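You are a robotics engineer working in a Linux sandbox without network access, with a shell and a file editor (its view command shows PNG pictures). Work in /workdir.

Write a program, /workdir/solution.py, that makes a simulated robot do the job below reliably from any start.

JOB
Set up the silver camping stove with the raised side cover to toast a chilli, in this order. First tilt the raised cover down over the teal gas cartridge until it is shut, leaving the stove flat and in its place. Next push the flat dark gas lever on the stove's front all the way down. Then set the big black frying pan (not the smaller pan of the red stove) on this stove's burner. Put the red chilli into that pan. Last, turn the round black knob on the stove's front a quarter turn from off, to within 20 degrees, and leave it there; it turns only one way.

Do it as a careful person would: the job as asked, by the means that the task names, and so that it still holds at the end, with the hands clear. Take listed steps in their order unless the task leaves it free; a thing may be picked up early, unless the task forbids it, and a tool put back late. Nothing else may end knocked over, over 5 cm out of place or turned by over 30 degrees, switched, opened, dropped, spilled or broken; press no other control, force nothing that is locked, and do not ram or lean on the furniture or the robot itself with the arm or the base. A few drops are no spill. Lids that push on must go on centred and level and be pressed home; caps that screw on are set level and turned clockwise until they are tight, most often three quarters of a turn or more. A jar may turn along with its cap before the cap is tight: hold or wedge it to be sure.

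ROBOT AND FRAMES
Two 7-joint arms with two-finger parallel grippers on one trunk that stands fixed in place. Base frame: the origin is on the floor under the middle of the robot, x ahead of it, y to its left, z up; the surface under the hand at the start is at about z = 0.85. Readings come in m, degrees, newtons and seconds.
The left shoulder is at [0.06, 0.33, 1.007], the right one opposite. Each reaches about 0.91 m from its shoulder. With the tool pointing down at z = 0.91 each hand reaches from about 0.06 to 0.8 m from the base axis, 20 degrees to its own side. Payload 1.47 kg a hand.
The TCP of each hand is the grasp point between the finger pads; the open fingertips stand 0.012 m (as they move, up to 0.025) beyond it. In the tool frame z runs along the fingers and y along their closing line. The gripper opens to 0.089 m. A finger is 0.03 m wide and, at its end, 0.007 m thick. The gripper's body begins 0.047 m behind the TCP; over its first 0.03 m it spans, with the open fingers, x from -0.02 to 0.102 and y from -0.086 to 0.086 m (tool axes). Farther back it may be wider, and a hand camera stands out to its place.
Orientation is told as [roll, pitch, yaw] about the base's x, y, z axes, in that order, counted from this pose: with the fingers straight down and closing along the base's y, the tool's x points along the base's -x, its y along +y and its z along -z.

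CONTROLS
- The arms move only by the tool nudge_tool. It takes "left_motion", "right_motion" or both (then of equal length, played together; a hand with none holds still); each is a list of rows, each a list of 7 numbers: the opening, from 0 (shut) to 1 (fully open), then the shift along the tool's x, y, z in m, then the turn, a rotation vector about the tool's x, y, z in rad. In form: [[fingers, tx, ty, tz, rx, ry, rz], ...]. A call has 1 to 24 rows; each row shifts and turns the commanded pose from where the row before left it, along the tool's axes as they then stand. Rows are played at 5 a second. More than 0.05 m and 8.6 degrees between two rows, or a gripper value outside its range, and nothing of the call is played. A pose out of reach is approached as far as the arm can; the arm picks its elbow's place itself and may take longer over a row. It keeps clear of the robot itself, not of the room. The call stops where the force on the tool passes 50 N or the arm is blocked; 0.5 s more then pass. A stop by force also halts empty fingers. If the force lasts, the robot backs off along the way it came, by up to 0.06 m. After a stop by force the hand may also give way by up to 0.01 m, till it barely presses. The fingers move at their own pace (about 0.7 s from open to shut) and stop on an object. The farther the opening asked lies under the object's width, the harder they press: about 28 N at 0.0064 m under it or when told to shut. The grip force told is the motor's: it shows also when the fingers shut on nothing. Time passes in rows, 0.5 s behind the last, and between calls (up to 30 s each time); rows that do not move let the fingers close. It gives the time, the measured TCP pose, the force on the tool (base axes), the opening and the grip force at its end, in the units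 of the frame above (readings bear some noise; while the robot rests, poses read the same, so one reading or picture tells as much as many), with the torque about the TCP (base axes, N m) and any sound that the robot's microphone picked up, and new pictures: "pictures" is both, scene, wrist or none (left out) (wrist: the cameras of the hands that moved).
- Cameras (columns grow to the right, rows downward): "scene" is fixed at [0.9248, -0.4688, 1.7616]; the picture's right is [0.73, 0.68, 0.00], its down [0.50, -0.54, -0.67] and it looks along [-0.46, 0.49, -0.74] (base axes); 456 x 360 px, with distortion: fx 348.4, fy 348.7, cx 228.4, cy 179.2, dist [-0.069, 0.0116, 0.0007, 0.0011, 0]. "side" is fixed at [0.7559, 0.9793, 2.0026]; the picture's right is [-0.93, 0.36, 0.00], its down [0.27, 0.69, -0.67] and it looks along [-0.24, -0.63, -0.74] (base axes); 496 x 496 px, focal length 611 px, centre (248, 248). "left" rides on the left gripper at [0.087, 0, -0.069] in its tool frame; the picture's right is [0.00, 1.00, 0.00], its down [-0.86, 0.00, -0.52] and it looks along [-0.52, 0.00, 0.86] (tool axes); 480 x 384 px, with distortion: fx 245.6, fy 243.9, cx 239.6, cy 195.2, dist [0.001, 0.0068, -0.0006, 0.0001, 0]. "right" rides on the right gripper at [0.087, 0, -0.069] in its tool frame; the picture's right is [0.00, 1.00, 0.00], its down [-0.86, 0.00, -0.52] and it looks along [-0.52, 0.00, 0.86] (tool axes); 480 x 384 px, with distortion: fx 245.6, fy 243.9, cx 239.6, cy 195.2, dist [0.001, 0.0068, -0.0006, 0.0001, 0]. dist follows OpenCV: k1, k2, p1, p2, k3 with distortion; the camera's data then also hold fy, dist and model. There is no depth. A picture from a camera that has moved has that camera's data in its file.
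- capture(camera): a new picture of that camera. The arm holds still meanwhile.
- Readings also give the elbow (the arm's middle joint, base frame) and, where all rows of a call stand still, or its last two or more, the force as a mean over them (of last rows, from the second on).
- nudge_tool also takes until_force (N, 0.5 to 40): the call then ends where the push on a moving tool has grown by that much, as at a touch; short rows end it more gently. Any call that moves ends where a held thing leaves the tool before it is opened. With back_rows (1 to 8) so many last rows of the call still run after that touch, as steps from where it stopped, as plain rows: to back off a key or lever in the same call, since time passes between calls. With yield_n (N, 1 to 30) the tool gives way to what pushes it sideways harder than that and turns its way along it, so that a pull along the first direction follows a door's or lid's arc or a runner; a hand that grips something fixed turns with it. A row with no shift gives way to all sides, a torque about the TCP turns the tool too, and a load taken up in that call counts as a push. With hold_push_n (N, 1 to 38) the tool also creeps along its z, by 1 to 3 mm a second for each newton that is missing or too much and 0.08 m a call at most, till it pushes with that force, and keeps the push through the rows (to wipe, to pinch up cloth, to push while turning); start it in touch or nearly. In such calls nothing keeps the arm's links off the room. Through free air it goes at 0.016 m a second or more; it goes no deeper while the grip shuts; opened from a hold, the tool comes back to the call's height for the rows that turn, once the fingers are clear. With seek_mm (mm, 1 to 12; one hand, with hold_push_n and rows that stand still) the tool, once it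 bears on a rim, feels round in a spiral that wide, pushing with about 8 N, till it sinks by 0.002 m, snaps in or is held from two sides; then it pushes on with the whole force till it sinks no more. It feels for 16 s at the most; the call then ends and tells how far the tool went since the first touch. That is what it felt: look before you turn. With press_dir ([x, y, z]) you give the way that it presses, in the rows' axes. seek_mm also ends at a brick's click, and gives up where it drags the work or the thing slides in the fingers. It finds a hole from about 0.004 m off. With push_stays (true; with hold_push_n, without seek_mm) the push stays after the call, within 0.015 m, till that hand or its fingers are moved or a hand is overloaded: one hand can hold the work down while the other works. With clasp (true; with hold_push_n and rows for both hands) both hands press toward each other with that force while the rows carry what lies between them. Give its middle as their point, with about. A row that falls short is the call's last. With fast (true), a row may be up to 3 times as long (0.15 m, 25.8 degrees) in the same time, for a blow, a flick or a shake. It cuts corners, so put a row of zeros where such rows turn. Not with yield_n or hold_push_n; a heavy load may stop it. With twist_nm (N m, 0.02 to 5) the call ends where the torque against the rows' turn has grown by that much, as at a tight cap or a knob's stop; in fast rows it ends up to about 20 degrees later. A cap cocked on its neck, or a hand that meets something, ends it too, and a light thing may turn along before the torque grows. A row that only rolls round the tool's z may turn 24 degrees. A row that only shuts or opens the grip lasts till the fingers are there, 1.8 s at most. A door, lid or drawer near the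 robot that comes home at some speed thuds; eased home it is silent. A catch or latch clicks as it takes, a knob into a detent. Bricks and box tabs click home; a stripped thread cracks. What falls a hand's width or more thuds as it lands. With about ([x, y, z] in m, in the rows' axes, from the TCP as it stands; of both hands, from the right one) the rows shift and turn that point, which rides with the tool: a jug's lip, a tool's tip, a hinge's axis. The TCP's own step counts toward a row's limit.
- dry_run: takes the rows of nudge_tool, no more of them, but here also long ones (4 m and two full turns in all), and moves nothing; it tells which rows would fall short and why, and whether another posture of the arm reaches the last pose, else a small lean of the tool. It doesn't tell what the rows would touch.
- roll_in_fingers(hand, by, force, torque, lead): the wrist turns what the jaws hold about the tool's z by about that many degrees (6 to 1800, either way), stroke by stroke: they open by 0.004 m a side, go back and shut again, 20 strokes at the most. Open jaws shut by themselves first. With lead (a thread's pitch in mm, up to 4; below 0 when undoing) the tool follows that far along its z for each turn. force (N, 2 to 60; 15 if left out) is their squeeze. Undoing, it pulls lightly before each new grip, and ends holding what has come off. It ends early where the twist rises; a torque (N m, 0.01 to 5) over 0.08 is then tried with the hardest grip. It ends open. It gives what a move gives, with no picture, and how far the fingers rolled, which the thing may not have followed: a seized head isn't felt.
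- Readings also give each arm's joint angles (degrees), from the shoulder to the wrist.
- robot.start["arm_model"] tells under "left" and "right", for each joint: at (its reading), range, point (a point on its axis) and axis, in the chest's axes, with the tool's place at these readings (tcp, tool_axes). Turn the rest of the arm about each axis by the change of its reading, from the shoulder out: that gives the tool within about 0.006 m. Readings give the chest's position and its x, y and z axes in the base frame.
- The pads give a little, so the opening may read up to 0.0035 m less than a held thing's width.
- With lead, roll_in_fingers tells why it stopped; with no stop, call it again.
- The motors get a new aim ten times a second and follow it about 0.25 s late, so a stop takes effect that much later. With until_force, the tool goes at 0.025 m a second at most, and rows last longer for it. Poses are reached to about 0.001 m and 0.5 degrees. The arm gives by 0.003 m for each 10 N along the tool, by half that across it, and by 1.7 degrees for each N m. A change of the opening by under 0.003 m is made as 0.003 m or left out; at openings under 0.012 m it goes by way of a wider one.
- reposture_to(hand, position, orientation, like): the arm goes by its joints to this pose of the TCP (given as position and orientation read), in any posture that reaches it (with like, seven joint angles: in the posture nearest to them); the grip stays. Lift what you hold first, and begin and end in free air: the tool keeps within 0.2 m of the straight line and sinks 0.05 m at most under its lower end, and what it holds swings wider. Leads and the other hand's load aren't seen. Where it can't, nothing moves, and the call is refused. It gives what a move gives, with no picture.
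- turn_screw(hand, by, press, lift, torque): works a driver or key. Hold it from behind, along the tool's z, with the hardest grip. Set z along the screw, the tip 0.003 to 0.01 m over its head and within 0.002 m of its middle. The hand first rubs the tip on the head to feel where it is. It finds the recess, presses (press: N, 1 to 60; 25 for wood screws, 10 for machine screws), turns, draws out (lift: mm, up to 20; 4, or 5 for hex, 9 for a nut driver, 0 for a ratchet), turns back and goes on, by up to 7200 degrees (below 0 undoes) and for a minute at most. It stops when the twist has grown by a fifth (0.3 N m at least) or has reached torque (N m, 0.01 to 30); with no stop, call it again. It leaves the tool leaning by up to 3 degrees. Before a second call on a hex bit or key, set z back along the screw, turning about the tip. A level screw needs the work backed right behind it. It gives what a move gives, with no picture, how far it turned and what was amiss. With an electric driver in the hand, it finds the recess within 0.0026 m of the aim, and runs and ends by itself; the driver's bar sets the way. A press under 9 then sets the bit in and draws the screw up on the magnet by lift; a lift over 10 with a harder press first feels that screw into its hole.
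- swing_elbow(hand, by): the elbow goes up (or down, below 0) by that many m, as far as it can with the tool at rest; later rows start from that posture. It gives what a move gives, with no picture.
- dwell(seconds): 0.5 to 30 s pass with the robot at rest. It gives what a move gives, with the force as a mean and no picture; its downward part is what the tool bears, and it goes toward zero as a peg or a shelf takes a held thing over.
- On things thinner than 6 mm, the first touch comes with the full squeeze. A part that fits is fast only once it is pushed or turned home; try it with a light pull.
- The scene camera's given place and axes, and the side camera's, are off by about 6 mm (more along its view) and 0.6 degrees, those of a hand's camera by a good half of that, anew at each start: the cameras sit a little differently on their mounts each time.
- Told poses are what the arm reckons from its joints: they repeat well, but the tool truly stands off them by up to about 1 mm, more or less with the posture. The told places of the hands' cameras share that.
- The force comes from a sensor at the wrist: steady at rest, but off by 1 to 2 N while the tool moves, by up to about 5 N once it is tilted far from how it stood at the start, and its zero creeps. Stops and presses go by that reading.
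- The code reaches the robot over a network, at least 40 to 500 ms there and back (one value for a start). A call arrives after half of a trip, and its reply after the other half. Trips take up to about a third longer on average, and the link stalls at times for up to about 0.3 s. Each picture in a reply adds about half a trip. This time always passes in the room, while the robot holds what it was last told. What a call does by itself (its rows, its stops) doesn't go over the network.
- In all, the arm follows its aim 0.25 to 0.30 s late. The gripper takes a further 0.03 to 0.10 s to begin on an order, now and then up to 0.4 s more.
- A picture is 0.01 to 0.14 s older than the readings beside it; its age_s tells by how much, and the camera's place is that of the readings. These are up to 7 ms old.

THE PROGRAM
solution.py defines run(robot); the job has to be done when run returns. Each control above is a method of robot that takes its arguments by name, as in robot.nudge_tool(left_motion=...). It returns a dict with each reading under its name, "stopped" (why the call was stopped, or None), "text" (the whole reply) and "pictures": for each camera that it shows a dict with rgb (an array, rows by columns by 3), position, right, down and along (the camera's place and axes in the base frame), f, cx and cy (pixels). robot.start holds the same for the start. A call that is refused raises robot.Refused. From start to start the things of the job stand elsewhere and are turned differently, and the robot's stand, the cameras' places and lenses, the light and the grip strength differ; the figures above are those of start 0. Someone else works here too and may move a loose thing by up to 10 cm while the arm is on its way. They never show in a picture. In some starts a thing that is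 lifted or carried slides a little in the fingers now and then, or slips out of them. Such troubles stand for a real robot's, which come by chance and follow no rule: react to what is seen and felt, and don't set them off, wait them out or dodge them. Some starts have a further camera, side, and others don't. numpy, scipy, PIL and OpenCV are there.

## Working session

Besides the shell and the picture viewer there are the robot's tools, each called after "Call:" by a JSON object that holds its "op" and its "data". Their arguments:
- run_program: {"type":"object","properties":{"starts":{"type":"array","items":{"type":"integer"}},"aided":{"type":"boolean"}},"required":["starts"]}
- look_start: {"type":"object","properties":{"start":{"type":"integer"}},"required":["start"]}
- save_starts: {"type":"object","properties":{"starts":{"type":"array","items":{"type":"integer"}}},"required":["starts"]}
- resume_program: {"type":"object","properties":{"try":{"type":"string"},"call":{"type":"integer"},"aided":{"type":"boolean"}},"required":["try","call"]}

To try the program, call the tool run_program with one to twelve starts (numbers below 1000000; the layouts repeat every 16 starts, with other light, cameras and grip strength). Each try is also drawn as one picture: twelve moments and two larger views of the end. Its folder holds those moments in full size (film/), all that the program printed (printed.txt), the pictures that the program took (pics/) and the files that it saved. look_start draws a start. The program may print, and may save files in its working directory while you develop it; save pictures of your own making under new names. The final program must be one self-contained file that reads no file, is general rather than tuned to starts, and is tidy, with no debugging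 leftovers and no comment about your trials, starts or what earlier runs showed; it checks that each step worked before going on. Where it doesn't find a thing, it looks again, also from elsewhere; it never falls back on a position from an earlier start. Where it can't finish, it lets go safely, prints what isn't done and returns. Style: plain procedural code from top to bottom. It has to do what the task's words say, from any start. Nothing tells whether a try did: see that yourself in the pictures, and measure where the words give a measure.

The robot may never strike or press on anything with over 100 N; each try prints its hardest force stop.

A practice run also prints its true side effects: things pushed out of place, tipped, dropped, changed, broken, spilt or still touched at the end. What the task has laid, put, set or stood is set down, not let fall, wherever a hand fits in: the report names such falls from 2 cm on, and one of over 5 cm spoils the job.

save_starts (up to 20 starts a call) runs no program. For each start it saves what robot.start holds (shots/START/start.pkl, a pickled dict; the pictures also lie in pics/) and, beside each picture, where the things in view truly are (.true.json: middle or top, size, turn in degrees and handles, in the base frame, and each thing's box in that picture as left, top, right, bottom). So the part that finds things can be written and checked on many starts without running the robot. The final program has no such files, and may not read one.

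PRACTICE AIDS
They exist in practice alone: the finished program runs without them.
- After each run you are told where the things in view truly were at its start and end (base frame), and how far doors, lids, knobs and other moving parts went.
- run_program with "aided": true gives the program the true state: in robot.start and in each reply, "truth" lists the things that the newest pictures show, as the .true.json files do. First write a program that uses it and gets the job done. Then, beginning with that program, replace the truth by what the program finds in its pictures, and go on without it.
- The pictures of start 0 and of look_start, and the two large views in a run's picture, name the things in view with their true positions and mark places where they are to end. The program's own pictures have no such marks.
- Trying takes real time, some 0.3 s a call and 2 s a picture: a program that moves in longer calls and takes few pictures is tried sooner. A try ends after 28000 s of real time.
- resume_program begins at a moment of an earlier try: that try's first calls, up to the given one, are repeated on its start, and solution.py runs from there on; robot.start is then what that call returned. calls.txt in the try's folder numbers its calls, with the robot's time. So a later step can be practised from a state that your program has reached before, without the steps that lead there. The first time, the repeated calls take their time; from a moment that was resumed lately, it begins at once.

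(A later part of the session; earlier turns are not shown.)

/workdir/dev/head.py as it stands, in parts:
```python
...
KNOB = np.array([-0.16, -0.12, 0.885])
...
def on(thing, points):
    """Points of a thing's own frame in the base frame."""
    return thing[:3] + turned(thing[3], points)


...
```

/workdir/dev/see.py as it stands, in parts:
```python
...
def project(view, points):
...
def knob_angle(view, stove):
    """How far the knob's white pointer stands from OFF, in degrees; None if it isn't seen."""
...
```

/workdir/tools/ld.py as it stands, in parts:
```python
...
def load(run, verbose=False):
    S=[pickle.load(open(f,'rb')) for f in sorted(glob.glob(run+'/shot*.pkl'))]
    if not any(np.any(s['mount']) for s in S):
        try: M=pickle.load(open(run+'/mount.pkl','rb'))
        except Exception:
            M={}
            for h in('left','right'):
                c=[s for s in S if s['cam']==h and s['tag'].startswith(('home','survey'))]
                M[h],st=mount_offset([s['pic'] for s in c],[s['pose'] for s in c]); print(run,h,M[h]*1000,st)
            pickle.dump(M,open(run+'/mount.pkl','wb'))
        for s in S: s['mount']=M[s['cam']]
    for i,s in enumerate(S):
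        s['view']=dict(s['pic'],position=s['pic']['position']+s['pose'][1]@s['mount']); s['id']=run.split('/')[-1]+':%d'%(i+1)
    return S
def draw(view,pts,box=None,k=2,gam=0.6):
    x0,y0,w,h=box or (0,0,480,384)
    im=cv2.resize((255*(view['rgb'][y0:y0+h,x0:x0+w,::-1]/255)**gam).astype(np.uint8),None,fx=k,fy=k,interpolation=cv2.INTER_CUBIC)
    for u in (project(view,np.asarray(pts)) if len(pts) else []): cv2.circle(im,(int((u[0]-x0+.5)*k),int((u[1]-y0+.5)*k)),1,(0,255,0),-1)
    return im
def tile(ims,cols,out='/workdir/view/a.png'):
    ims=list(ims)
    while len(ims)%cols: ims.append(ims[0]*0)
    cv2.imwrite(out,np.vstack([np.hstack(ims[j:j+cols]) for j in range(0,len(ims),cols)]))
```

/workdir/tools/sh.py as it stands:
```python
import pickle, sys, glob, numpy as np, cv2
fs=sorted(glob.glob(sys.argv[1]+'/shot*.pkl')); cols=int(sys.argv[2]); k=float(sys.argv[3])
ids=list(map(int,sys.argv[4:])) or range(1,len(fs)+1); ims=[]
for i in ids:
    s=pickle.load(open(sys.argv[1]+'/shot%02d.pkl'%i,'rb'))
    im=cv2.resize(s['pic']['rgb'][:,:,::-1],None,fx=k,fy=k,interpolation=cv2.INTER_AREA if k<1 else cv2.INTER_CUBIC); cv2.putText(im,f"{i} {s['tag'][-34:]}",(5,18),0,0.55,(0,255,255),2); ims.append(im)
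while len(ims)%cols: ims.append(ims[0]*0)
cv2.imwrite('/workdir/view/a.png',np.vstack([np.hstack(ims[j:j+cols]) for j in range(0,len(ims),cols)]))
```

View /workdir/runs/015_start24/film.png

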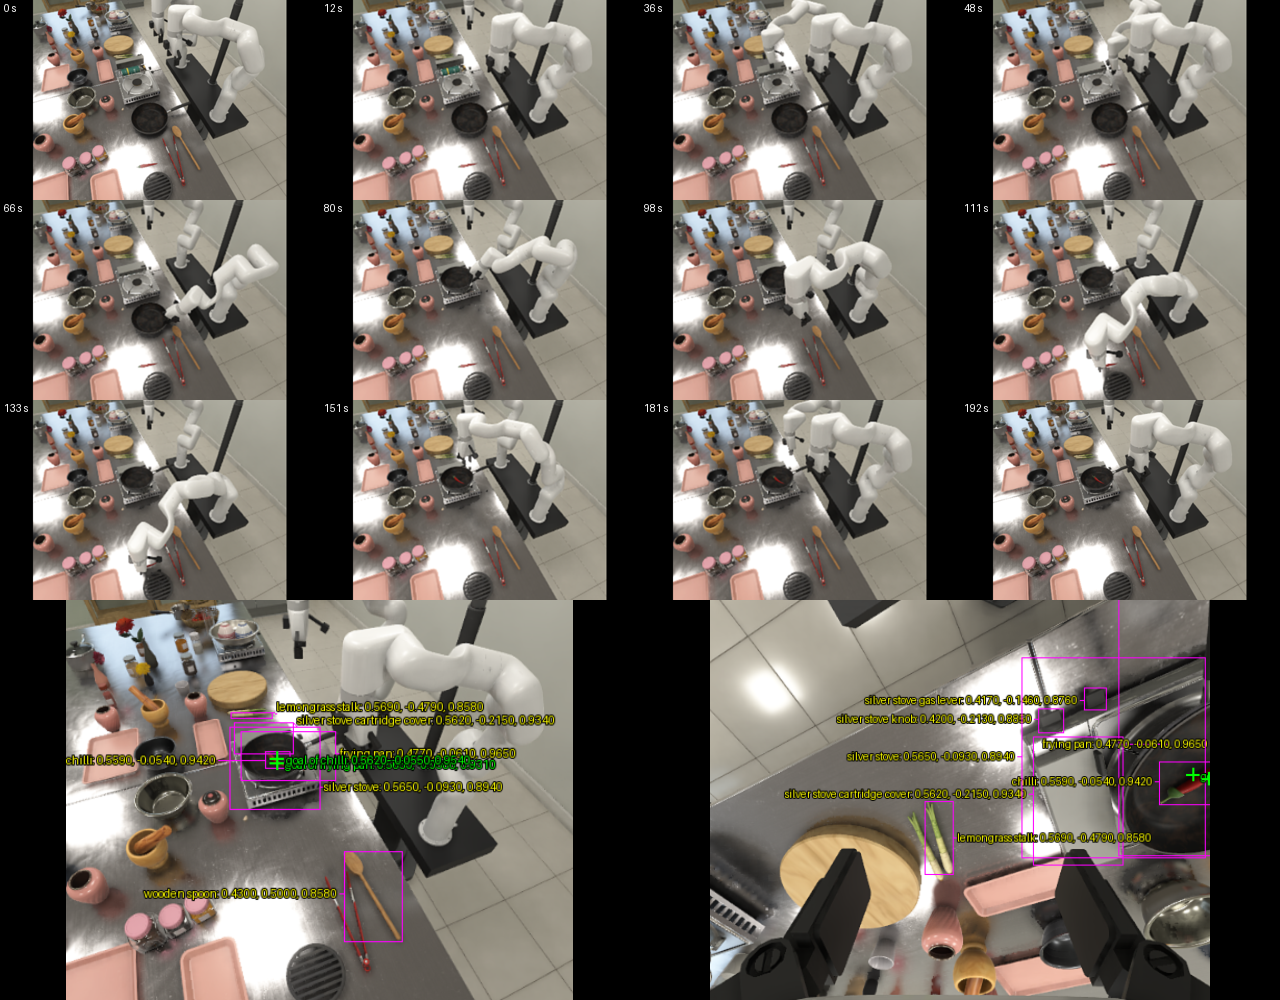

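```bash
cd /workdir && grep -n "shut_cover\|push_lever/move" runs/015_start24/log.txt | cut -c1-220; grep "push_lever/move" runs/015_start22/log.txt | cut -c1-220; for s in 17 18 20 21 22 23 24 25; do echo == $s; grep -n "= find_chilli\|knob_angle\|held thing\|grip_gently 0\|grip_gently N\|fit_rim\|mount_off" runs/015_start$s/log.txt | cut -c1-150; done; cat runs/015_start24/printed.txt; ls runs/015_start24
```

```text
24:shut_cover/move 27.0 [0.5632, -0.3054, 1.0671] [-0.3, 0.3, 0.2] F [0.0, 0.6, -0.1] gap 0.0 22.7 q7 -175.3  
25:shut_cover/move 35.9 [0.5634, -0.2046, 0.9671] [0.0, -0.2, -0.4] F [-0.1, 0.1, 0.4] gap 0.0 21.6 q7 -161.4 STOP stopped in row 12 (right hand): the force on the tool changed by as mu ['heard: thud']
26:shut_cover/draw_back/move 37.7 [0.5625, -0.2049, 1.0463] [0.0, -0.2, -0.3] F [0.0, 0.3, -0.1] gap 0.0 22.8 q7 -162.5  
35:push_lever/move 42.4 [0.4049, -0.1443, 0.9887] [0.0, 0.0, 0.1] F [-0.1, 0.4, 0.1] gap 0.0 22.3 q7 -161.0  
36:push_lever/move 47.9 [0.4063, -0.1442, 0.9046] [0.0, -0.4, 0.1] F [-0.5, 0.2, 1.1] gap 0.0 22.7 q7 -159.2 STOP stopped in row 24 (right hand): the force on the tool changed by as mu 
push_lever/move 48.5 [0.4063, -0.1455, 0.9886] [0.1, 0.4, 0.1] F [0.5, -0.3, -0.2] gap 0.0 22.9 q7 -161.5  
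push_lever/move 54.2 [0.408, -0.1454, 0.9043] [0.0, -0.1, -0.4] F [-0.1, -0.5, 0.6] gap 0.0 21.9 q7 -158.9 STOP stopped in row 24 (right hand): the force on the tool changed by as mu 
== 17
7:  = mount_offset (array([ 0.0003,  0.0005, -0.0037]), np.float32(0.8021203))
13:  = mount_offset (array([ 0.0008, -0.0025,  0.0025]), np.float32(0.77825624))
42:  = fit_rim (array([0.5672, 0.2477, 0.    , 0.    ]), np.float32(0.8916547))
46:  = fit_rim (array([0.5672, 0.2479, 0.    , 0.    ]), np.float32(0.90999013))
51:  = fit_rim (array([ 0.5685,  0.2482,  0.    , -1.    ]), np.float32(0.6109385))
54:  = fit_rim (array([ 0.5685,  0.2497,  0.    , -1.    ]), np.float32(0.36293536))
70:  = fit_rim (array([ 0.5625, -0.056 ,  0.081 ,  0.3036]), np.float32(0.8874705))
73:  = find_chilli [  0.7424   0.422    0.     208.9468]
76:  = find_chilli [  0.7414   0.4231   0.     209.7739]
79:  = find_chilli [  0.7421   0.4237   0.     209.2346]
89:  = grip_gently 0.1655405405405406
104:  = find_chilli [  0.5444  -0.0621   0.085  161.2369]
111:  = knob_angle -2.0
122:  = knob_angle 90.0
== 18
7:  = mount_offset (array([ 0.0005, -0.0008, -0.0037]), np.float32(0.8080352))
13:  = mount_offset (array([ 0.0008,  0.003 , -0.002 ]), np.float32(0.8378893))
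42:  = fit_rim (array([0.5672, 0.2987, 0.    , 0.    ]), np.float32(0.873553))
46:  = fit_rim (array([0.5677, 0.2989, 0.    , 0.    ]), np.float32(0.89417034))
51:  = fit_rim (array([0.57  , 0.2974, 0.    , 0.    ]), np.float32(0.5601507))
54:  = fit_rim (array([0.57  , 0.2987, 0.    , 0.    ]), np.float32(0.35374376))
70:  = fit_rim (array([ 0.4615, -0.0104,  0.081 ,  4.5706]), np.float32(0.88112605))
73:  = find_chilli [  0.8056   0.3388   0.     338.9435]
76:  = find_chilli [  0.8052   0.3418   0.     340.5914]
79:  = find_chilli [  0.8061   0.3416   0.     340.6021]
90:  = grip_gently 0.15765765765765774
105:  = find_chilli [  0.4784  -0.0277   0.085  297.3842]
112:  = knob_angle 2.0
123:  = knob_angle 90.0
== 20
7:  = mount_offset (array([0.0027, 0.005 , 0.0035]), np.float32(0.68776786))
13:  = mount_offset (array([ 0.0023,  0.0033, -0.0005]), np.float32(0.80082095))
42:  = fit_rim (array([0.5687, 0.2514, 0.    , 0.    ]), np.float32(0.89662486))
46:  = fit_rim (array([0.5687, 0.2514, 0.    , 0.    ]), np.float32(0.9140637))
51:  = fit_rim (array([ 0.567 ,  0.2469,  0.    , -1.    ]), np.float32(0.42383566))
54:  = fit_rim (array([ 0.5667,  0.2464,  0.    , -1.    ]), np.float32(0.26591286))
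70:  = fit_rim (array([ 0.4964, -0.0543,  0.081 , -7.8421]), np.float32(0.8749666))
73:  = find_chilli [ 0.7183  0.4873  0.     35.1957]
76:  = find_chilli [ 0.7203  0.4874  0.     34.8941]
79:  = find_chilli [ 0.7205  0.4874  0.     36.1377]
91:  = grip_gently 0.15765765765765774
106:  = find_chilli [  0.5163  -0.0612   0.085  340.5507]
113:  = knob_angle 2.0
124:  = knob_angle 90.0
== 21
7:  = mount_offset (array([ 0.0013, -0.    ,  0.002 ]), np.float32(0.7705762))
13:  = mount_offset (array([-0.0013, -0.0003,  0.0068]), np.float32(0.8004529))
42:  = fit_rim (array([0.6212, 0.2499, 0.    , 0.    ]), np.float32(0.84710395))
46:  = fit_rim (array([0.62  , 0.2502, 0.    , 0.    ]), np.float32(0.8771333))
51:  = fit_rim (array([0.6195, 0.2489, 0.    , 0.    ]), np.float32(0.5177615))
54:  = fit_rim (array([0.6195, 0.2482, 0.    , 0.    ]), np.float32(0.33428445))
70:  = fit_rim (array([ 0.6083, -0.0539,  0.081 , -0.1365]), np.float32(0.88333184))
73:  = find_chilli [  0.789    0.3448   0.     111.6782]
76:  = find_chilli [ 0.7901  0.3464  0.     98.5453]
79:  = find_chilli [ 0.79    0.345   0.     98.3382]
91:  = grip_gently 0.13400900900900908
106:  = find_chilli [ 0.6215 -0.0375  0.085  71.0007]
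113:  = knob_angle -2.0
124:  = knob_angle 94.0
== 22
7:  = mount_offset (array([ 0.0003, -0.0035,  0.0005]), np.float32(0.7655363))
13:  = mount_offset (array([ 0.0018,  0.0015, -0.004 ]), np.float32(0.78709143))
42:  = fit_rim (array([0.5715, 0.2507, 0.    , 0.    ]), np.float32(0.8870127))
46:  = fit_rim (array([0.5705, 0.2509, 0.    , 0.    ]), np.float32(0.9060213))
51:  = fit_rim (array([0.561 , 0.2507, 0.    , 0.    ]), np.float32(0.47906032))
54:  = fit_rim (array([0.566 , 0.2482, 0.    , 0.    ]), np.float32(0.32299164))
70:  = fit_rim (array([ 0.5638, -0.0598,  0.081 , -0.0215]), np.float32(0.85564554))
73:  = find_chilli [0.8108 0.4254 0.     3.9999]
76:  = find_chilli [0.8093 0.4264 0.     3.7809]
79:  = find_chilli [0.8108 0.4261 0.     1.7258]
89:  = grip_gently 0.1655405405405406
104:  = find_chilli [  0.5837  -0.0665   0.085  315.5686]
111:  = knob_angle 0.0
122:  = knob_angle 92.0
== 23
7:  = mount_offset (array([ 0.0003, -0.002 ,  0.001 ]), np.float32(0.76904786))
13:  = mount_offset (array([ 0.0023, -0.0003,  0.0035]), np.float32(0.7925929))
42:  = fit_rim (array([0.5195, 0.2492, 0.    , 0.    ]), np.float32(0.8809609))
46:  = fit_rim (array([0.5195, 0.2489, 0.    , 0.    ]), np.float32(0.8979024))
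51:  = fit_rim (array([0.5215, 0.2507, 0.    , 0.    ]), np.float32(0.43023065))
54:  = fit_rim (array([0.5232, 0.2542, 0.    , 0.    ]), np.float32(0.28834137))
70:  = fit_rim (array([ 0.4989, -0.0572,  0.081 , -2.5663]), np.float32(0.8905901))
73:  = find_chilli [  0.7356   0.4391   0.     261.4432]
76:  = find_chilli [  0.7371   0.4411   0.     272.6601]
79:  = find_chilli [  0.7386   0.4446   0.     266.9273]
90:  = grip_gently 0.14189189189189194
91:put_chilli/move_chilli/move 119.8 [0.7393, 0.4419, 0.8842] [-0.1, -0.3, 81.0] F [-0.6, 0.5, 0.2] gap 0.022 0.6 q7 -115.1 STOP stopped in row 1 (lef
102:  = find_chilli None
105:  = find_chilli None
108:  = find_chilli None
111:  = find_chilli [  0.4186   0.3209   0.     158.6214]
114:  = find_chilli [  0.4198   0.3205   0.     158.799 ]
117:  = find_chilli [  0.4195   0.3199   0.     159.0091]
130:  = grip_gently 0.1182432432432433
145:  = find_chilli [  0.4913  -0.0402   0.085  118.7045]
152:  = knob_angle 2.0
163:  = knob_angle 82.0
== 24
7:  = mount_offset (array([-0.001 ,  0.0055,  0.0057]), np.float32(0.79130304))
13:  = mount_offset (array([ 0.0025, -0.001 , -0.0033]), np.float32(0.7849452))
42:  = fit_rim (array([0.5685, 0.2507, 0.    , 0.    ]), np.float32(0.91014785))
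46:  = fit_rim (array([0.569 , 0.2507, 0.    , 0.    ]), np.float32(0.9237805))
51:  = fit_rim (array([0.5672, 0.2477, 0.    , 0.    ]), np.float32(0.41307122))
54:  = fit_rim (array([0.5672, 0.2482, 0.    , 0.    ]), np.float32(0.2322293))
70:  = fit_rim (array([ 0.559 , -0.0541,  0.081 , -0.2001]), np.float32(0.88262063))
73:  = find_chilli [  0.7027   0.5218   0.     342.3884]
76:  = find_chilli [  0.7045   0.5223   0.     346.7383]
79:  = find_chilli [  0.7048   0.5219   0.     347.619 ]
93:  = grip_gently 0.11824324324324333
108:  = find_chilli [  0.5686  -0.0726   0.085  290.2489]
115:  = knob_angle -2.0
126:  = knob_angle 94.0
== 25
7:  = mount_offset (array([ 0.004 , -0.0025, -0.004 ]), np.float32(0.76397514))
13:  = mount_offset (array([ 0.0033,  0.0045, -0.    ]), np.float32(0.76786005))
42:  = fit_rim (array([0.6202, 0.2499, 0.    , 0.    ]), np.float32(0.8449306))
46:  = fit_rim (array([0.62  , 0.2497, 0.    , 0.    ]), np.float32(0.8799574))
51:  = fit_rim (array([0.6182, 0.2482, 0.    , 0.    ]), np.float32(0.43054065))
54:  = fit_rim (array([0.6182, 0.2459, 0.    , 0.    ]), np.float32(0.29208326))
70:  = fit_rim (array([ 0.6141, -0.0567,  0.081 ,  0.0321]), np.float32(0.8672596))
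73:  = find_chilli [  0.8068   0.4494   0.     290.1675]
76:  = find_chilli [  0.8063   0.4478   0.     299.2273]
79:  = find_chilli [  0.8056   0.4483   0.     302.2458]
92:  = grip_gently 0.1182432432432433
107:  = find_chilli [  0.6118  -0.0743   0.085  247.7747]
114:  = knob_angle -2.0
125:  = knob_angle 90.0
All five steps are done.
calls.txt
film
film.png
log.txt
pics
printed.txt
shot01.pkl
shot02.pkl
shot03.pkl
shot04.pkl
shot05.pkl
shot06.pkl
shot07.pkl
shot08.pkl
shot09.pkl
shot10.pkl
shot11.pkl
shot12.pkl
shot13.pkl
shot14.pkl
shot15.pkl
shot16.pkl
shot17.pkl
shot18.pkl
shot19.pkl
shot20.pkl
shot21.pkl
shot22.pkl
shot23.pkl
solution.py
```

```bash
cd /workdir && sed -n 71,150p runs/015_start23/log.txt | cut -c1-260; python3 tools/sh.py runs/015_start23 3 0.9 15 16 17 20 21 22 23 24 26
```

```text
search_chilli/look_from/move 95.5 [0.578, 0.416, 1.1308] [0.0, -0.2, 25.0] F [0.1, 0.2, -0.3] gap 0.0889 0.0 q7 -167.3  
  shot 15 search_chilli
  = find_chilli [  0.7356   0.4391   0.     261.4432]
put_chilli/move_chilli/move 100.5 [0.7353, 0.4395, 0.952] [0.0, 0.3, 81.6] F [-0.3, 0.0, 1.1] gap 0.0356 0.0 q7 -113.7  
  shot 16 put_chilli/move_chilli
  = find_chilli [  0.7371   0.4411   0.     272.6601]
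put_chilli/move_chilli/move 103.2 [0.7368, 0.4414, 0.9072] [0.1, -0.2, 81.6] F [-0.2, 0.3, -0.2] gap 0.0356 0.2 q7 -114.4  
  shot 17 put_chilli/move_chilli
  = find_chilli [  0.7386   0.4446   0.     266.9273]
put_chilli/move_chilli/move 105.6 [0.7387, 0.4416, 0.8895] [0.1, 0.3, 81.6] F [-0.3, 0.2, -0.2] gap 0.0356 0.0 q7 -114.8  
put_chilli/move_chilli/move 108.4 [0.7394, 0.442, 0.875] [-0.1, -0.2, 81.0] F [-0.7, 0.2, 0.6] gap 0.0356 0.0 q7 -115.3 STOP stopped in row 11 (left hand): the force on the tool changed by as muc 
put_chilli/move_chilli/move 109.3 [0.739, 0.4416, 0.8771] [-0.1, -0.2, 81.0] F [-0.1, 0.0, -0.2] gap 0.0356 0.1 q7 -115.2  
g/grip_gently/set_fingers 110.7 [0.739, 0.4417, 0.8771] [0.0, -0.2, 81.1] F [0.0, 0.1, -0.2] gap 0.0209 0.1 q7 -115.2  
g/grip_gently/set_fingers 112.2 [0.7389, 0.4417, 0.8771] [0.0, -0.2, 81.1] F [0.0, 0.0, -0.2] gap 0.0196 0.0 q7 -115.2  
g/grip_gently/set_fingers 113.4 [0.7389, 0.4418, 0.8771] [0.0, -0.2, 81.1] F [-0.3, -0.1, 0.1] gap 0.018 0.1 q7 -115.2  
g/grip_gently/set_fingers 114.9 [0.7389, 0.4418, 0.8771] [0.0, -0.2, 81.1] F [-0.1, 0.2, -0.1] gap 0.0165 0.0 q7 -115.2  
g/grip_gently/set_fingers 116.3 [0.7389, 0.4418, 0.8771] [0.0, -0.2, 81.1] F [-0.3, 0.3, -0.4] gap 0.0152 0.0 q7 -115.2  
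g/grip_gently/set_fingers 117.8 [0.7389, 0.4418, 0.8771] [0.0, -0.2, 81.1] F [0.0, 0.2, -0.3] gap 0.0143 0.1 q7 -115.2  
g/grip_gently/set_fingers 119.0 [0.7389, 0.4419, 0.877] [0.0, -0.2, 81.1] F [0.0, 0.0, -0.1] gap 0.0132 26.4 q7 -115.2  
  = grip_gently 0.14189189189189194
put_chilli/move_chilli/move 119.8 [0.7393, 0.4419, 0.8842] [-0.1, -0.3, 81.0] F [-0.6, 0.5, 0.2] gap 0.022 0.6 q7 -115.1 STOP stopped in row 1 (left hand): the held thing left the tool; the comman 
move_chilli/draw_back/move 121.1 [0.7389, 0.4418, 0.9238] [0.0, -0.2, 81.1] F [-0.4, 0.4, -0.3] gap 0.0128 0.7 q7 -114.2  
look_at_burner/go_home/move 123.9 [0.6023, 0.419, 1.1295] [0.0, -0.2, 81.0] F [-0.2, 0.2, -0.2] gap 0.0128 1.1 q7 -112.3  
look_at_burner/go_home/move 127.2 [0.4204, 0.2704, 1.2197] [0.1, 0.1, 15.0] F [-0.4, 0.2, -0.3] gap 0.0889 0.0 q7 -153.6  ['heard: thud']
check_stove/look_from/move 129.9 [0.4153, -0.1458, 1.0703] [0.1, 4.0, -2.8] F [-0.3, -0.5, -0.2] gap 0.0889 0.2 q7 -150.2  
  shot 18 check_stove
  strength 0.72
  = fit_stove [ 0.5009 -0.0937  0.     -2.5663]
look_at_burner/look_from/move 131.7 [0.419, -0.055, 1.1446] [0.0, 3.9, -2.3] F [0.4, -0.6, 0.0] gap 0.0889 0.1 q7 -141.4  
  shot 19 look_at_burner
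look_at_burner/go_home/move 134.1 [0.3613, -0.3288, 1.1994] [-0.3, 0.5, -25.0] F [0.6, -0.4, 0.4] gap 0.0889 0.1 q7 -145.1  
  = find_chilli None
search_chilli/look_from/move 137.2 [0.5777, 0.4155, 1.1325] [-0.2, -0.3, 25.0] F [-0.2, 0.3, -0.4] gap 0.0889 0.0 q7 -167.3  
  shot 20 search_chilli
  = find_chilli None
search_chilli/look_from/move 141.1 [0.5878, 0.2292, 1.131] [0.0, 0.2, 5.1] F [-0.2, 0.0, 0.0] gap 0.0889 0.1 q7 -165.7  
  shot 21 search_chilli
  = find_chilli None
search_chilli/look_from/move 145.2 [0.4143, 0.3217, 1.1813] [-0.3, -0.1, 14.9] F [-0.2, -0.1, -0.3] gap 0.0889 0.1 q7 -159.0  
  shot 22 search_chilli
  = find_chilli [  0.4186   0.3209   0.     158.6214]
put_chilli/move_chilli/move 157.9 [0.4167, 0.3224, 0.9494] [0.0, 0.2, -21.3] F [-0.1, 0.5, -0.1] gap 0.0356 0.1 q7 145.3  
  shot 23 put_chilli/move_chilli
  = find_chilli [  0.4198   0.3205   0.     158.799 ]
put_chilli/move_chilli/move 160.4 [0.4199, 0.3203, 0.9091] [0.0, 0.1, -21.4] F [-0.3, 0.2, -0.2] gap 0.0356 0.1 q7 146.6  
  shot 24 put_chilli/move_chilli
  = find_chilli [  0.4195   0.3199   0.     159.0091]
put_chilli/move_chilli/move 162.2 [0.4204, 0.3202, 0.8895] [0.0, 0.1, -21.4] F [-0.3, 0.0, 0.0] gap 0.0356 0.2 q7 147.4  
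put_chilli/move_chilli/move 164.8 [0.4189, 0.3196, 0.8749] [0.0, 0.1, -21.4] F [-0.4, -0.1, 0.1] gap 0.0356 0.1 q7 147.9 STOP stopped in row 10 (left hand): the force on the tool changed by as muc 
put_chilli/move_chilli/move 165.7 [0.4198, 0.3198, 0.8769] [0.0, 0.1, -21.4] F [-0.4, 0.1, 0.1] gap 0.0356 0.0 q7 148.0  
g/grip_gently/set_fingers 167.1 [0.4188, 0.3197, 0.877] [0.1, 0.1, -21.4] F [-0.4, 0.0, -0.2] gap 0.0205 0.1 q7 147.8  
g/grip_gently/set_fingers 168.6 [0.4188, 0.3197, 0.877] [0.1, 0.1, -21.4] F [-0.5, 0.1, -0.3] gap 0.0196 0.0 q7 147.8  
g/grip_gently/set_fingers 169.8 [0.4188, 0.3197, 0.877] [0.1, 0.1, -21.4] F [-0.3, 0.1, -0.4] gap 0.018 0.1 q7 147.8  
g/grip_gently/set_fingers 171.6 [0.4188, 0.3197, 0.877] [0.1, 0.1, -21.4] F [-0.3, 0.2, -0.4] gap 0.0172 0.0 q7 147.8  
g/grip_gently/set_fingers 172.8 [0.4188, 0.3197, 0.877] [0.1, 0.1, -21.4] F [-0.5, 0.2, -0.2] gap 0.0152 0.1 q7 147.8  
g/grip_gently/set_fingers 174.3 [0.4188, 0.3197, 0.877] [0.1, 0.1, -21.4] F [-0.3, 0.0, -0.2] gap 0.0136 0.1 q7 147.8  
g/grip_gently/set_fingers 175.5 [0.4188, 0.3197, 0.877] [0.1, 0.1, -21.4] F [-0.4, -0.1, -0.1] gap 0.0132 0.6 q7 147.8  
g/grip_gently/set_fingers 177.0 [0.4188, 0.3197, 0.877] [0.0, 0.1, -21.4] F [-0.4, -0.1, -0.2] gap 0.0128 4.3 q7 147.8  
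g/grip_gently/set_fingers 178.2 [0.4188, 0.3197, 0.877] [0.1, 0.1, -21.4] F [-0.5, 0.2, -0.3] gap 0.0128 5.0 q7 147.8  
  = grip_gently 0.1182432432432433
put_chilli/move_chilli/move 179.8 [0.4191, 0.319, 0.917] [0.1, 0.0, -21.4] F [-0.1, 0.0, -0.3] gap 0.0128 5.0 q7 146.6  
move_chilli/carry/move 184.8 [0.4932, -0.0406, 0.9801] [0.2, -0.1, -61.1] F [-0.1, 0.2, -0.1] gap 0.0128 4.8 q7 174.4  
move_chilli/carry/move 187.2 [0.4934, -0.0406, 0.9619] [0.2, -0.1, -61.1] F [-0.4, -0.2, 0.6] gap 0.0128 4.9 q7 174.8 STOP stopped in row 9 (left hand): the force on the tool changed by as much 
move_chilli/carry/set_fingers 188.6 [0.4934, -0.0406, 0.9619] [0.2, -0.1, -61.1] F [-0.3, -0.2, 0.3] gap 0.0352 0.1 q7 174.8  
carry/draw_back/move 190.5 [0.4929, -0.0406, 1.0415] [0.2, -0.2, -61.1] F [-0.1, 0.1, -0.1] gap 0.0352 0.0 q7 172.4  
look_at_burner/go_home/move 191.9 [0.4785, -0.0272, 1.1306] [-0.1, -0.3, -61.2] F [-0.5, 0.0, 0.0] gap 0.0352 0.1 q7 170.9  
look_at_burner/go_home/move 200.4 [0.4198, 0.2707, 1.2201] [-0.1, -0.4, 15.0] F [-0.2, 0.0, -0.3] gap 0.0889 0.1 q7 -153.4  
check_stove/look_from/move 202.6 [0.4154, -0.1452, 1.0698] [0.0, 4.0, -2.4] F [-0.1, -0.6, 0.2] gap 0.0889 0.0 q7 -149.9  
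  shot 25 check_stove
  strength 0.71
  = fit_stove [ 0.5009 -0.0937  0.     -2.5663]
look_at_burner/look_from/move 204.2 [0.4202, -0.055, 1.1448] [0.0, 4.0, -2.6] F [0.0, -0.8, 0.1] gap 0.0889 0.0 q7 -141.2  
  shot 26 look_at_burner
look_at_burner/go_home/move 208.2 [0.3588, -0.3312, 1.2003] [0.1, 0.1, -24.6] F [-0.1, -0.3, 0.1] gap 0.0889 0.1 q7 -147.0  
  = find_chilli [  0.4913  -0.0402   0.085  118.7045]
check_stove/look_from/move 210.4 [0.4166, -0.1454, 1.0688] [-0.2, 3.8, -2.7] F [0.0, -0.4, 0.1] gap 0.0889 0.1 q7 -150.1  
  shot 27 check_stove
  strength 0.7
  = fit_stove [ 0.5009 -0.0937  0.     -2.5663]
turn_knob/look_from/move 212.4 [0.312, -0.206, 0.9565] [0.0, 0.2, -2.7] F [0.0, -0.4, 0.5] gap 0.0889 0.0 q7 -148.2  
```

View /workdir/view/a.png

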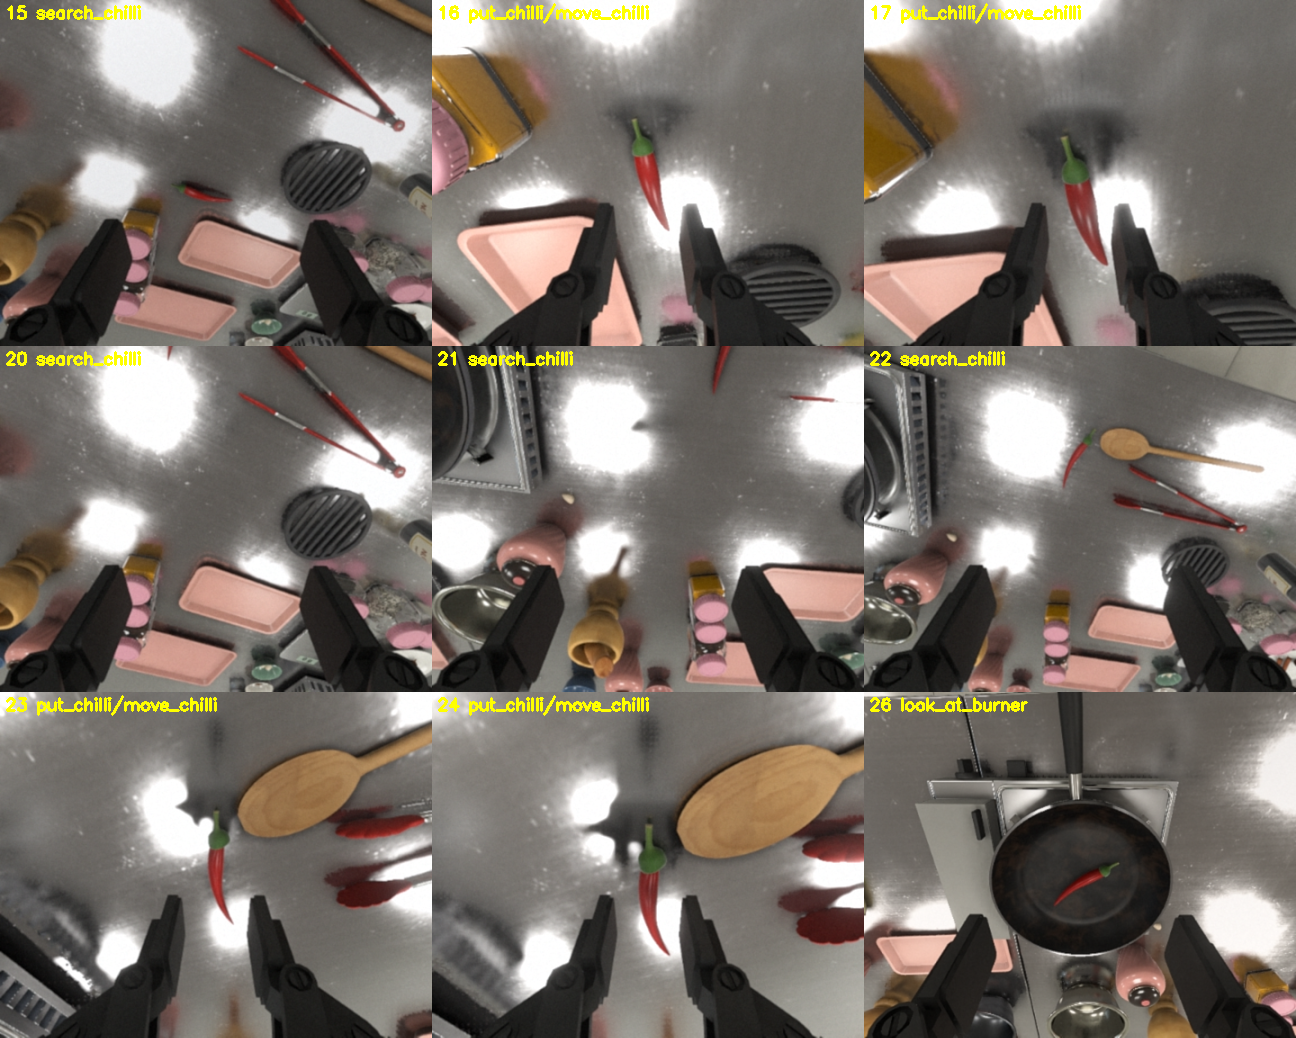

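```bash
cd /workdir && grep -n "held thing" runs/*/log.txt runs/*/printed.txt runs/*/calls.txt | cut -c1-420; sed -n 78,100p runs/015_start23/calls.txt | cut -c1-300; grep -h "grip_gently/set_fingers" runs/01[45]*/log.txt | awk '{print $(NF-3), $(NF-2)}' | sort -k2 -n | tail -30 | tr '\n' ';'
```

```text
runs/015_start23/log.txt:91:put_chilli/move_chilli/move 119.8 [0.7393, 0.4419, 0.8842] [-0.1, -0.3, 81.0] F [-0.6, 0.5, 0.2] gap 0.022 0.6 q7 -115.1 STOP stopped in row 1 (left hand): the held thing left the tool; the comman 
runs/005_start1/printed.txt:41:lift t 158.1 [0.4723, 0.3186, 0.9305] [-30.1, -0.1, 59.9] F [-0.3, 0.5, -0.1] T [-0.05, -0.06, -0.05] gap 0.0 21.0 q [42.9, -32.3, -49.8, 155.6, -17.1, 22.2, -113.2] stop stopped in row 8 (left hand): the held thing left the tool; the commanded pose is now the measured one {}
78 105.6 s nudge_tool
79 108.4 s nudge_tool
80 109.3 s nudge_tool
81 110.7 s nudge_tool
82 112.2 s nudge_tool
83 113.4 s nudge_tool
84 114.9 s nudge_tool
85 116.3 s nudge_tool
86 117.8 s nudge_tool
87 119.0 s nudge_tool
88 119.1 s dry_run
89 119.8 s nudge_tool
90 121.1 s nudge_tool
91 123.9 s nudge_tool
92 125.7 s reposture_to
93 127.2 s nudge_tool
94 127.3 s dry_run
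95 129.9 s nudge_tool
96 130.1 s capture
97 130.3 s dry_run
98 131.7 s nudge_tool
99 131.8 s capture
100 133.3 s reposture_to
0.0137 0.9;0.0172 1.3;0.0173 1.4;0.0171 1.6;0.0132 1.7;0.0171 1.7;0.0171 2.7;0.0137 2.8;0.0137 3.0;0.0168 3.0;0.0172 3.0;0.0141 3.1;0.0139 3.6;0.0173 3.6;0.0168 3.7;0.0168 3.8;0.0168 4.0;0.0137 4.2;0.0128 4.3;0.0168 4.7;0.0168 4.9;0.0168 4.9;0.0128 5.0;0.0168 5.0;0.0168 5.7;0.0132 5.9;0.0137 5.9;0.0139 5.9;0.0128 7.3;0.0132 26.4;
```

```bash
cd /workdir && grep -A22 "grip_gently 0" runs/014_start3/log.txt | cut -c1-250 | head -60
```

```text
  = grip_gently 0.1182432432432433
put_chilli/move_chilli/move 134.7 [0.5643, 0.3924, 0.9158] [0.1, 0.0, 34.8] F [0.4, 0.1, -0.1] gap 0.0132 6.4 q7 -155.0  
move_chilli/carry/move 141.1 [0.4929, -0.1025, 0.9789] [0.1, -0.1, -16.3] F [0.2, 0.4, 0.2] gap 0.0132 6.3 q7 -149.4  
move_chilli/carry/move 143.3 [0.4929, -0.1015, 0.9614] [0.1, -0.1, -16.8] F [0.0, 0.1, 0.6] gap 0.0132 6.6 q7 -149.8 STOP stopped in row 8 (left hand): the force on the tool changed by as much 
move_chilli/carry/set_fingers 144.7 [0.4929, -0.1016, 0.9614] [0.1, -0.1, -16.8] F [0.0, 0.2, 0.2] gap 0.0353 0.0 q7 -149.8  
carry/draw_back/move 146.5 [0.4931, -0.1013, 1.0404] [0.1, 0.0, -16.8] F [0.2, 0.1, 0.0] gap 0.0353 0.1 q7 -149.9  
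look_at_burner/go_home/move 147.8 [0.4491, -0.0572, 1.1292] [-0.2, -0.1, -16.8] F [0.3, 0.2, -0.5] gap 0.0353 0.0 q7 -150.4  
look_at_burner/go_home/move 150.7 [0.4208, 0.269, 1.2191] [0.2, 0.2, 14.8] F [0.1, 0.2, 0.0] gap 0.0888 0.1 q7 -152.8  
check_stove/look_from/move 152.5 [0.4296, -0.1974, 1.0699] [0.1, 4.0, 0.2] F [-0.5, 0.0, 0.3] gap 0.0888 0.2 q7 -158.1  
  shot 21 check_stove
  strength 0.73
  = fit_stove [ 0.5126 -0.1423  0.      0.2753]
look_at_burner/look_from/move 154.0 [0.43, -0.1077, 1.1461] [0.0, 3.9, 0.1] F [-0.1, -0.1, 0.7] gap 0.0888 0.0 q7 -149.6  
  shot 22 look_at_burner
look_at_burner/go_home/move 157.8 [0.3595, -0.3315, 1.2] [-0.1, -0.1, -25.0] F [-0.2, -0.1, 0.6] gap 0.0888 0.0 q7 -146.7  
  = find_chilli [  0.4907  -0.1019   0.085  164.9692]
check_stove/look_from/move 159.9 [0.43, -0.1968, 1.0716] [0.3, 4.0, 0.1] F [0.0, -0.2, 1.0] gap 0.0888 0.0 q7 -159.0  
  shot 23 check_stove
  strength 0.71
  = fit_stove [ 0.5122 -0.1416  0.      0.4253]
turn_knob/look_from/move 162.0 [0.33, -0.2634, 0.9549] [0.2, 0.1, 0.7] F [-0.3, -0.5, 0.3] gap 0.0888 0.1 q7 -159.4  
  shot 24 turn_knob
  = knob_angle 0.0
```

```bash
cd /workdir && ls runs/013_start6 | head -20; for r in 013_start3 013_start6; do echo == $r; f=runs/$r/log.txt; [ -f $f ] || f=runs/$r/printed.txt; grep -n -B7 -A4 -i "held\|left the" $f | cut -c1-250; done; grep -n -i "left the\|held" runs/009*/*.txt | cut -c1-300
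```

```text
calls.txt
film
film.png
log.txt
mount.pkl
pics
printed.txt
shot01.pkl
shot02.pkl
shot03.pkl
shot04.pkl
shot05.pkl
shot06.pkl
shot07.pkl
shot08.pkl
shot09.pkl
shot10.pkl
shot11.pkl
shot12.pkl
shot13.pkl
== 013_start3
== 013_start6
```

```bash
cd /workdir && for r in 013_start3 013_start6; do echo == $r; grep -n -i "chilli\|grip" runs/$r/log.txt | cut -c1-230 | head -60; done
```

```text
== 013_start3
== 013_start6
```

```bash
cd /workdir && wc runs/013_start3/*.txt runs/013_start6/*.txt; for r in 013_start3 013_start6; do echo == $r; sed -n 28,75p runs/$r/log.txt | cut -c1-200; done
```

```text
  159   636  3227 runs/013_start3/calls.txt
   31   883  4586 runs/013_start3/log.txt
    6    37   260 runs/013_start3/printed.txt
  163   652  3313 runs/013_start6/calls.txt
   31   883  4573 runs/013_start6/log.txt
    6    37   266 runs/013_start6/printed.txt
  396  3128 16225 total
== 013_start3
set 134.3 [0.5024, -0.1002, 0.9613] [-0.2, 0.0, -7.9] F [0.5, 0.1, 0.4] gap 0.0137 5.6 q [34, 30, 14, 78, -7, 73, -140] el 1.23  the row's line, as far along as the tool got 
knobview 154.6 [0.3314, -0.2625, 0.9551] [0.4, -0.1, -0.1] F [-0.3, -0.4, 0.6] gap 0.0888 0.0 q [27, -40, -12, 152, -8, 67, -159] el 1.27 None 
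sweep 160.2 [0.3532, -0.2603, 0.9195] [-0.1, -0.2, -0.1] F [-0.2, -1.5, 0.8] gap 0.0 19.7 q [28, -32, -14, 153, -9, 58, -159] el 1.28 None 
press 163.1 [0.3538, -0.2598, 0.9133] [0.2, -0.1, 0.0] F [0.1, -0.5, 1.0] gap 0.0 20.0 q [28, -31, -14, 154, -9, 56, -159] el 1.28  the row's line, as far along as the tool got 
== 013_start6
set 144.6 [0.5816, -0.0542, 0.9626] [-2.5, -1.9, 11.5] F [-0.1, 0.6, 0.8] gap 0.0136 6.5 q [34, 34, 4, 71, -2, 72, -131] el 1.22  the row's line, as far along as the tool got 
knobview 164.4 [0.3823, -0.2133, 0.9551] [0.3, 0.0, 0.0] F [-0.5, -0.1, 0.0] gap 0.0887 0.1 q [29, -24, -9, 142, -4, 62, -157] el 1.3 None 
sweep 170.0 [0.4033, -0.2101, 0.9182] [0.1, 0.1, 0.0] F [-0.1, -2.1, 1.2] gap 0.0 22.0 q [30, -17, -10, 143, -4, 54, -158] el 1.3 None 
press 172.6 [0.4031, -0.2081, 0.9132] [0.1, -0.4, 0.4] F [-0.1, 0.2, 0.0] gap 0.0 22.8 q [30, -17, -10, 144, -4, 53, -158] el 1.3  the row's line, as far along as the tool got 
```

```bash
cd /workdir && for r in 013_start3 013_start6; do echo == $r; sed -n 12,28p runs/$r/log.txt | cut -c1-200; cat runs/$r/printed.txt; done
```

```text
== 013_start3
over 57.4 [0.4119, -0.0567, 0.9991] [-30.3, 0.2, 59.8] F [0.4, 0.3, -5.3] gap 0.0031 25.2 q [3, -12, 45, 132, -3, 28, -67] el 1.3 None 
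down 59.8 [0.4112, -0.0569, 0.9827] [-31.0, 0.5, 59.8] F [0.1, 1.0, -2.9] gap 0.0031 26.1 q [2, -10, 46, 134, -6, 24, -65] el 1.3  the row's line, as far along as the tool got 
panview 66.4 [0.501, -0.0996, 1.2138] [0.1, -16.2, -10.0] F [0.5, 0.3, 0.2] gap 0.0888 0.0 q [37, 36, 35, 30, -34, 105, -139] el 1.22 None 
survey 70.3 [0.5789, 0.4174, 1.1313] [0.1, 0.2, 25.1] F [0.1, 0.5, -0.1] gap 0.0888 0.1 q [-39, 14, 37, 75, -9, 94, -159] el 1.28 None 
turned 72.0 [0.5866, 0.4616, 1.0808] [0.1, -0.2, 39.9] F [0.1, 0.1, 0.3] gap 0.0888 0.0 q [-41, 15, 33, 82, -8, 85, -149] el 1.28 None 
hover 73.5 [0.5703, 0.4477, 0.9493] [0.1, -0.2, 39.8] F [0.3, 0.4, 0.3] gap 0.0888 0.1 q [-42, 13, 32, 106, -8, 63, -148] el 1.28 None 
touch 79.9 [0.5699, 0.4477, 0.8744] [-0.3, 0.0, 40.1] F [-0.1, 0.4, 0.5] gap 0.0356 0.0 q [-41, 18, 30, 112, -11, 52, -145] el 1.27  the row's line, as far along as the tool got 
up 80.8 [0.57, 0.4475, 0.8767] [-0.3, -0.1, 40.1] F [0.1, 0.5, -0.1] gap 0.0356 0.0 q [-41, 18, 30, 112, -11, 52, -145] el 1.27 None 
lifted 88.5 [0.5695, 0.4477, 0.9166] [-0.3, -0.1, 40.1] F [0.3, 0.4, -0.1] gap 0.0171 0.1 q [-42, 15, 31, 110, -8, 58, -147] el 1.28 None 
over pan 89.9 [0.5813, 0.3699, 0.938] [0.1, -0.3, 32.1] F [0.2, 0.3, -0.1] gap 0.0148 0.0 q [-36, 14, 34, 108, -9, 61, -146] el 1.28 l; the commanded pose is now the measured one 
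turned 105.1 [0.5889, 0.4403, 1.0808] [-0.2, -0.2, 46.6] F [0.2, 0.5, -0.1] gap 0.0888 0.1 q [-1, 13, -13, 83, 3, 84, -147] el 1.28 None 
hover 106.7 [0.571, 0.4239, 0.9399] [0.1, 0.2, 47.1] F [0.0, 0.5, 0.0] gap 0.0888 0.0 q [0, 11, -12, 108, 3, 61, -145] el 1.28 None 
touch 112.2 [0.5727, 0.4239, 0.8744] [0.0, 0.0, 47.2] F [0.5, 0.4, 0.6] gap 0.0356 0.1 q [0, 16, -11, 113, 4, 51, -146] el 1.28  the row's line, as far along as the tool got 
up 113.0 [0.5724, 0.424, 0.8766] [-0.1, 0.0, 47.2] F [0.3, 0.4, 0.0] gap 0.0356 0.0 q [0, 16, -11, 113, 4, 52, -146] el 1.27 None 
lifted 124.9 [0.5725, 0.4238, 0.9167] [-0.1, 0.0, 47.2] F [0.2, 0.3, 0.0] gap 0.0137 5.5 q [0, 13, -11, 110, 3, 58, -145] el 1.28 None 
over pan 131.5 [0.5005, -0.1001, 0.9779] [0.3, 0.2, -7.9] F [0.1, 0.5, 0.5] gap 0.0137 6.0 q [35, 30, 14, 75, -7, 76, -140] el 1.24 None 
set 134.3 [0.5024, -0.1002, 0.9613] [-0.2, 0.0, -7.9] F [0.5, 0.1, 0.4] gap 0.0137 5.6 q [34, 30, 14, 78, -7, 73, -140] el 1.23  the row's line, as far along as the tool got 
pan off [0.0077 0.0049 0.     8.    ]
rel 25.93817806077587 lean 0 dist 0.5235844258721774
[(19.0, 0.1), (17.5, 0.2), (16.0, 3.0), (15.2, 5.0)]
rel 35.21000483340896 lean 0 dist 0.5205372898371778
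[(14.5, 0.1), (13.0, 0.6), (11.5, 4.1), (10.7, 5.7)]
knob 86.2
== 013_start6
over 61.1 [0.4614, -0.006, 0.9986] [-30.5, 0.3, 59.6] F [0.3, 0.6, -5.1] gap 0.0031 25.3 q [11, -10, 29, 133, -1, 25, -78] el 1.3 None 
down 64.8 [0.4608, -0.0057, 0.9682] [-30.2, -0.1, 60.0] F [-0.1, -0.5, -2.6] gap 0.0031 25.7 q [10, -7, 31, 136, -6, 21, -74] el 1.3  the row's line, as far along as the tool got 
panview 71.8 [0.5408, -0.0534, 1.2132] [-0.3, -16.0, -9.9] F [-0.2, 0.8, 0.5] gap 0.0887 0.2 q [31, 32, 25, 38, -23, 100, -145] el 1.23 None 
survey 76.0 [0.5796, 0.4157, 1.1335] [0.4, 0.0, 25.0] F [0.1, 0.0, 0.0] gap 0.0887 0.0 q [-13, 12, 5, 74, -1, 94, -164] el 1.28 None 
turned 78.1 [0.605, 0.3998, 1.0797] [0.0, 0.0, 7.8] F [0.1, 0.5, -0.1] gap 0.0887 0.0 q [-26, 16, 23, 80, -6, 86, -176] el 1.28 None 
hover 81.4 [0.7861, 0.4241, 0.9489] [-0.3, -11.9, 8.1] F [0.3, 0.5, 0.0] gap 0.0887 0.2 q [-17, 50, 19, 51, -16, 69, -173] el 1.16 None 
touch 89.0 [0.8008, 0.4239, 0.877] [0.2, -12.1, 7.9] F [-0.3, 0.3, 1.0] gap 0.0354 0.1 q [-16, 56, 18, 52, -18, 62, -172] el 1.13  the row's line, as far along as the tool got 
up 89.8 [0.7996, 0.4237, 0.8778] [0.2, -12.1, 8.0] F [-0.1, 0.0, 0.3] gap 0.0354 0.1 q [-16, 56, 18, 52, -18, 62, -172] el 1.13 None 
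lifted 97.7 [0.7918, 0.4226, 0.9175] [0.2, -12.1, 8.0] F [-0.1, 0.1, 0.0] gap 0.0167 4.9 q [-16, 52, 19, 53, -17, 65, -172] el 1.15 None 
over pan 100.6 [0.7139, 0.2219, 0.9874] [0.0, -12.0, -8.9] F [0.1, 0.4, 0.0] gap 0.015 0.0 q [-10, 31, 28, 78, -17, 62, -170] el 1.23 l; the commanded pose is now the measured one 
turned 114.7 [0.6058, 0.2541, 1.081] [-0.1, -0.1, 40.9] F [0.2, 0.0, 0.1] gap 0.0887 0.0 q [11, 15, -4, 79, 1, 86, -132] el 1.28 None 
hover 116.7 [0.7435, 0.251, 0.9419] [-2.3, -2.1, 40.9] F [0.4, 0.2, 0.9] gap 0.0887 0.1 q [10, 46, -6, 54, 5, 76, -134] el 1.17 None 
touch 122.5 [0.7464, 0.251, 0.8753] [-2.1, -1.9, 40.9] F [-0.4, 0.2, 1.3] gap 0.036 0.6 q [10, 49, -5, 61, 4, 68, -134] el 1.16  the row's line, as far along as the tool got 
up 123.4 [0.7465, 0.2511, 0.8772] [-2.1, -2.0, 40.9] F [0.1, 0.3, 0.2] gap 0.036 0.0 q [10, 48, -5, 61, 4, 68, -134] el 1.16 None 
lifted 137.1 [0.7444, 0.2518, 0.9175] [-2.1, -2.0, 40.9] F [0.1, 0.1, 0.0] gap 0.0136 6.4 q [9, 47, -5, 58, 4, 73, -134] el 1.17 None 
over pan 141.6 [0.5816, -0.0539, 0.9803] [-2.5, -1.9, 11.6] F [0.2, 0.5, -0.1] gap 0.0136 6.8 q [34, 34, 4, 68, -2, 74, -131] el 1.22 None 
set 144.6 [0.5816, -0.0542, 0.9626] [-2.5, -1.9, 11.5] F [-0.1, 0.6, 0.8] gap 0.0136 6.5 q [34, 34, 4, 71, -2, 72, -131] el 1.22  the row's line, as far along as the tool got 
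pan off [-0.0027 -0.      0.      4.    ]
rel 0.7581331410837926 lean 12 dist 0.7467261905019857
[(19.0, 0.0), (17.5, 0.8), (16.0, 3.7), (15.2, 4.8)]
rel 48.96292047906038 lean 3 dist 0.6919033885931576
[(14.5, 0.0), (13.0, 2.4), (12.2, 3.2), (11.4, 6.6)]
knob 89.9
```

```bash
cd /workdir && cat > /tmp/k.py <<'E'
exec(open('/workdir/tools/ld.py').read())
import re
ims=[]
for run in sorted(glob.glob('runs/01[45]_*')):
    S=[pickle.load(open(f,'rb')) for f in sorted(glob.glob(run+'/shot*.pkl'))]
    L=open(run+'/log.txt').read()
    st=np.array(re.findall(r'= fit_stove \[([^\]]*)\]',L)[-1].split(),float)
    s=S[-1]; v=dict(s['pic'],position=s['pic']['position']+s['pose'][1]@s['mount'])
    a=knob_angle(v,st); c=project(v,on(st,KNOB)).astype(int)
    im=draw(v,[on(st,KNOB)],(c[0]-32,c[1]-32,64,64),4,0.8); cv2.putText(im,run[-7:]+' %s'%a,(5,18),0,0.55,(0,255,255),2); ims.append(im)
tile(ims,5)
E
python3 /tmp/k.py
```

```text
(no output)
```

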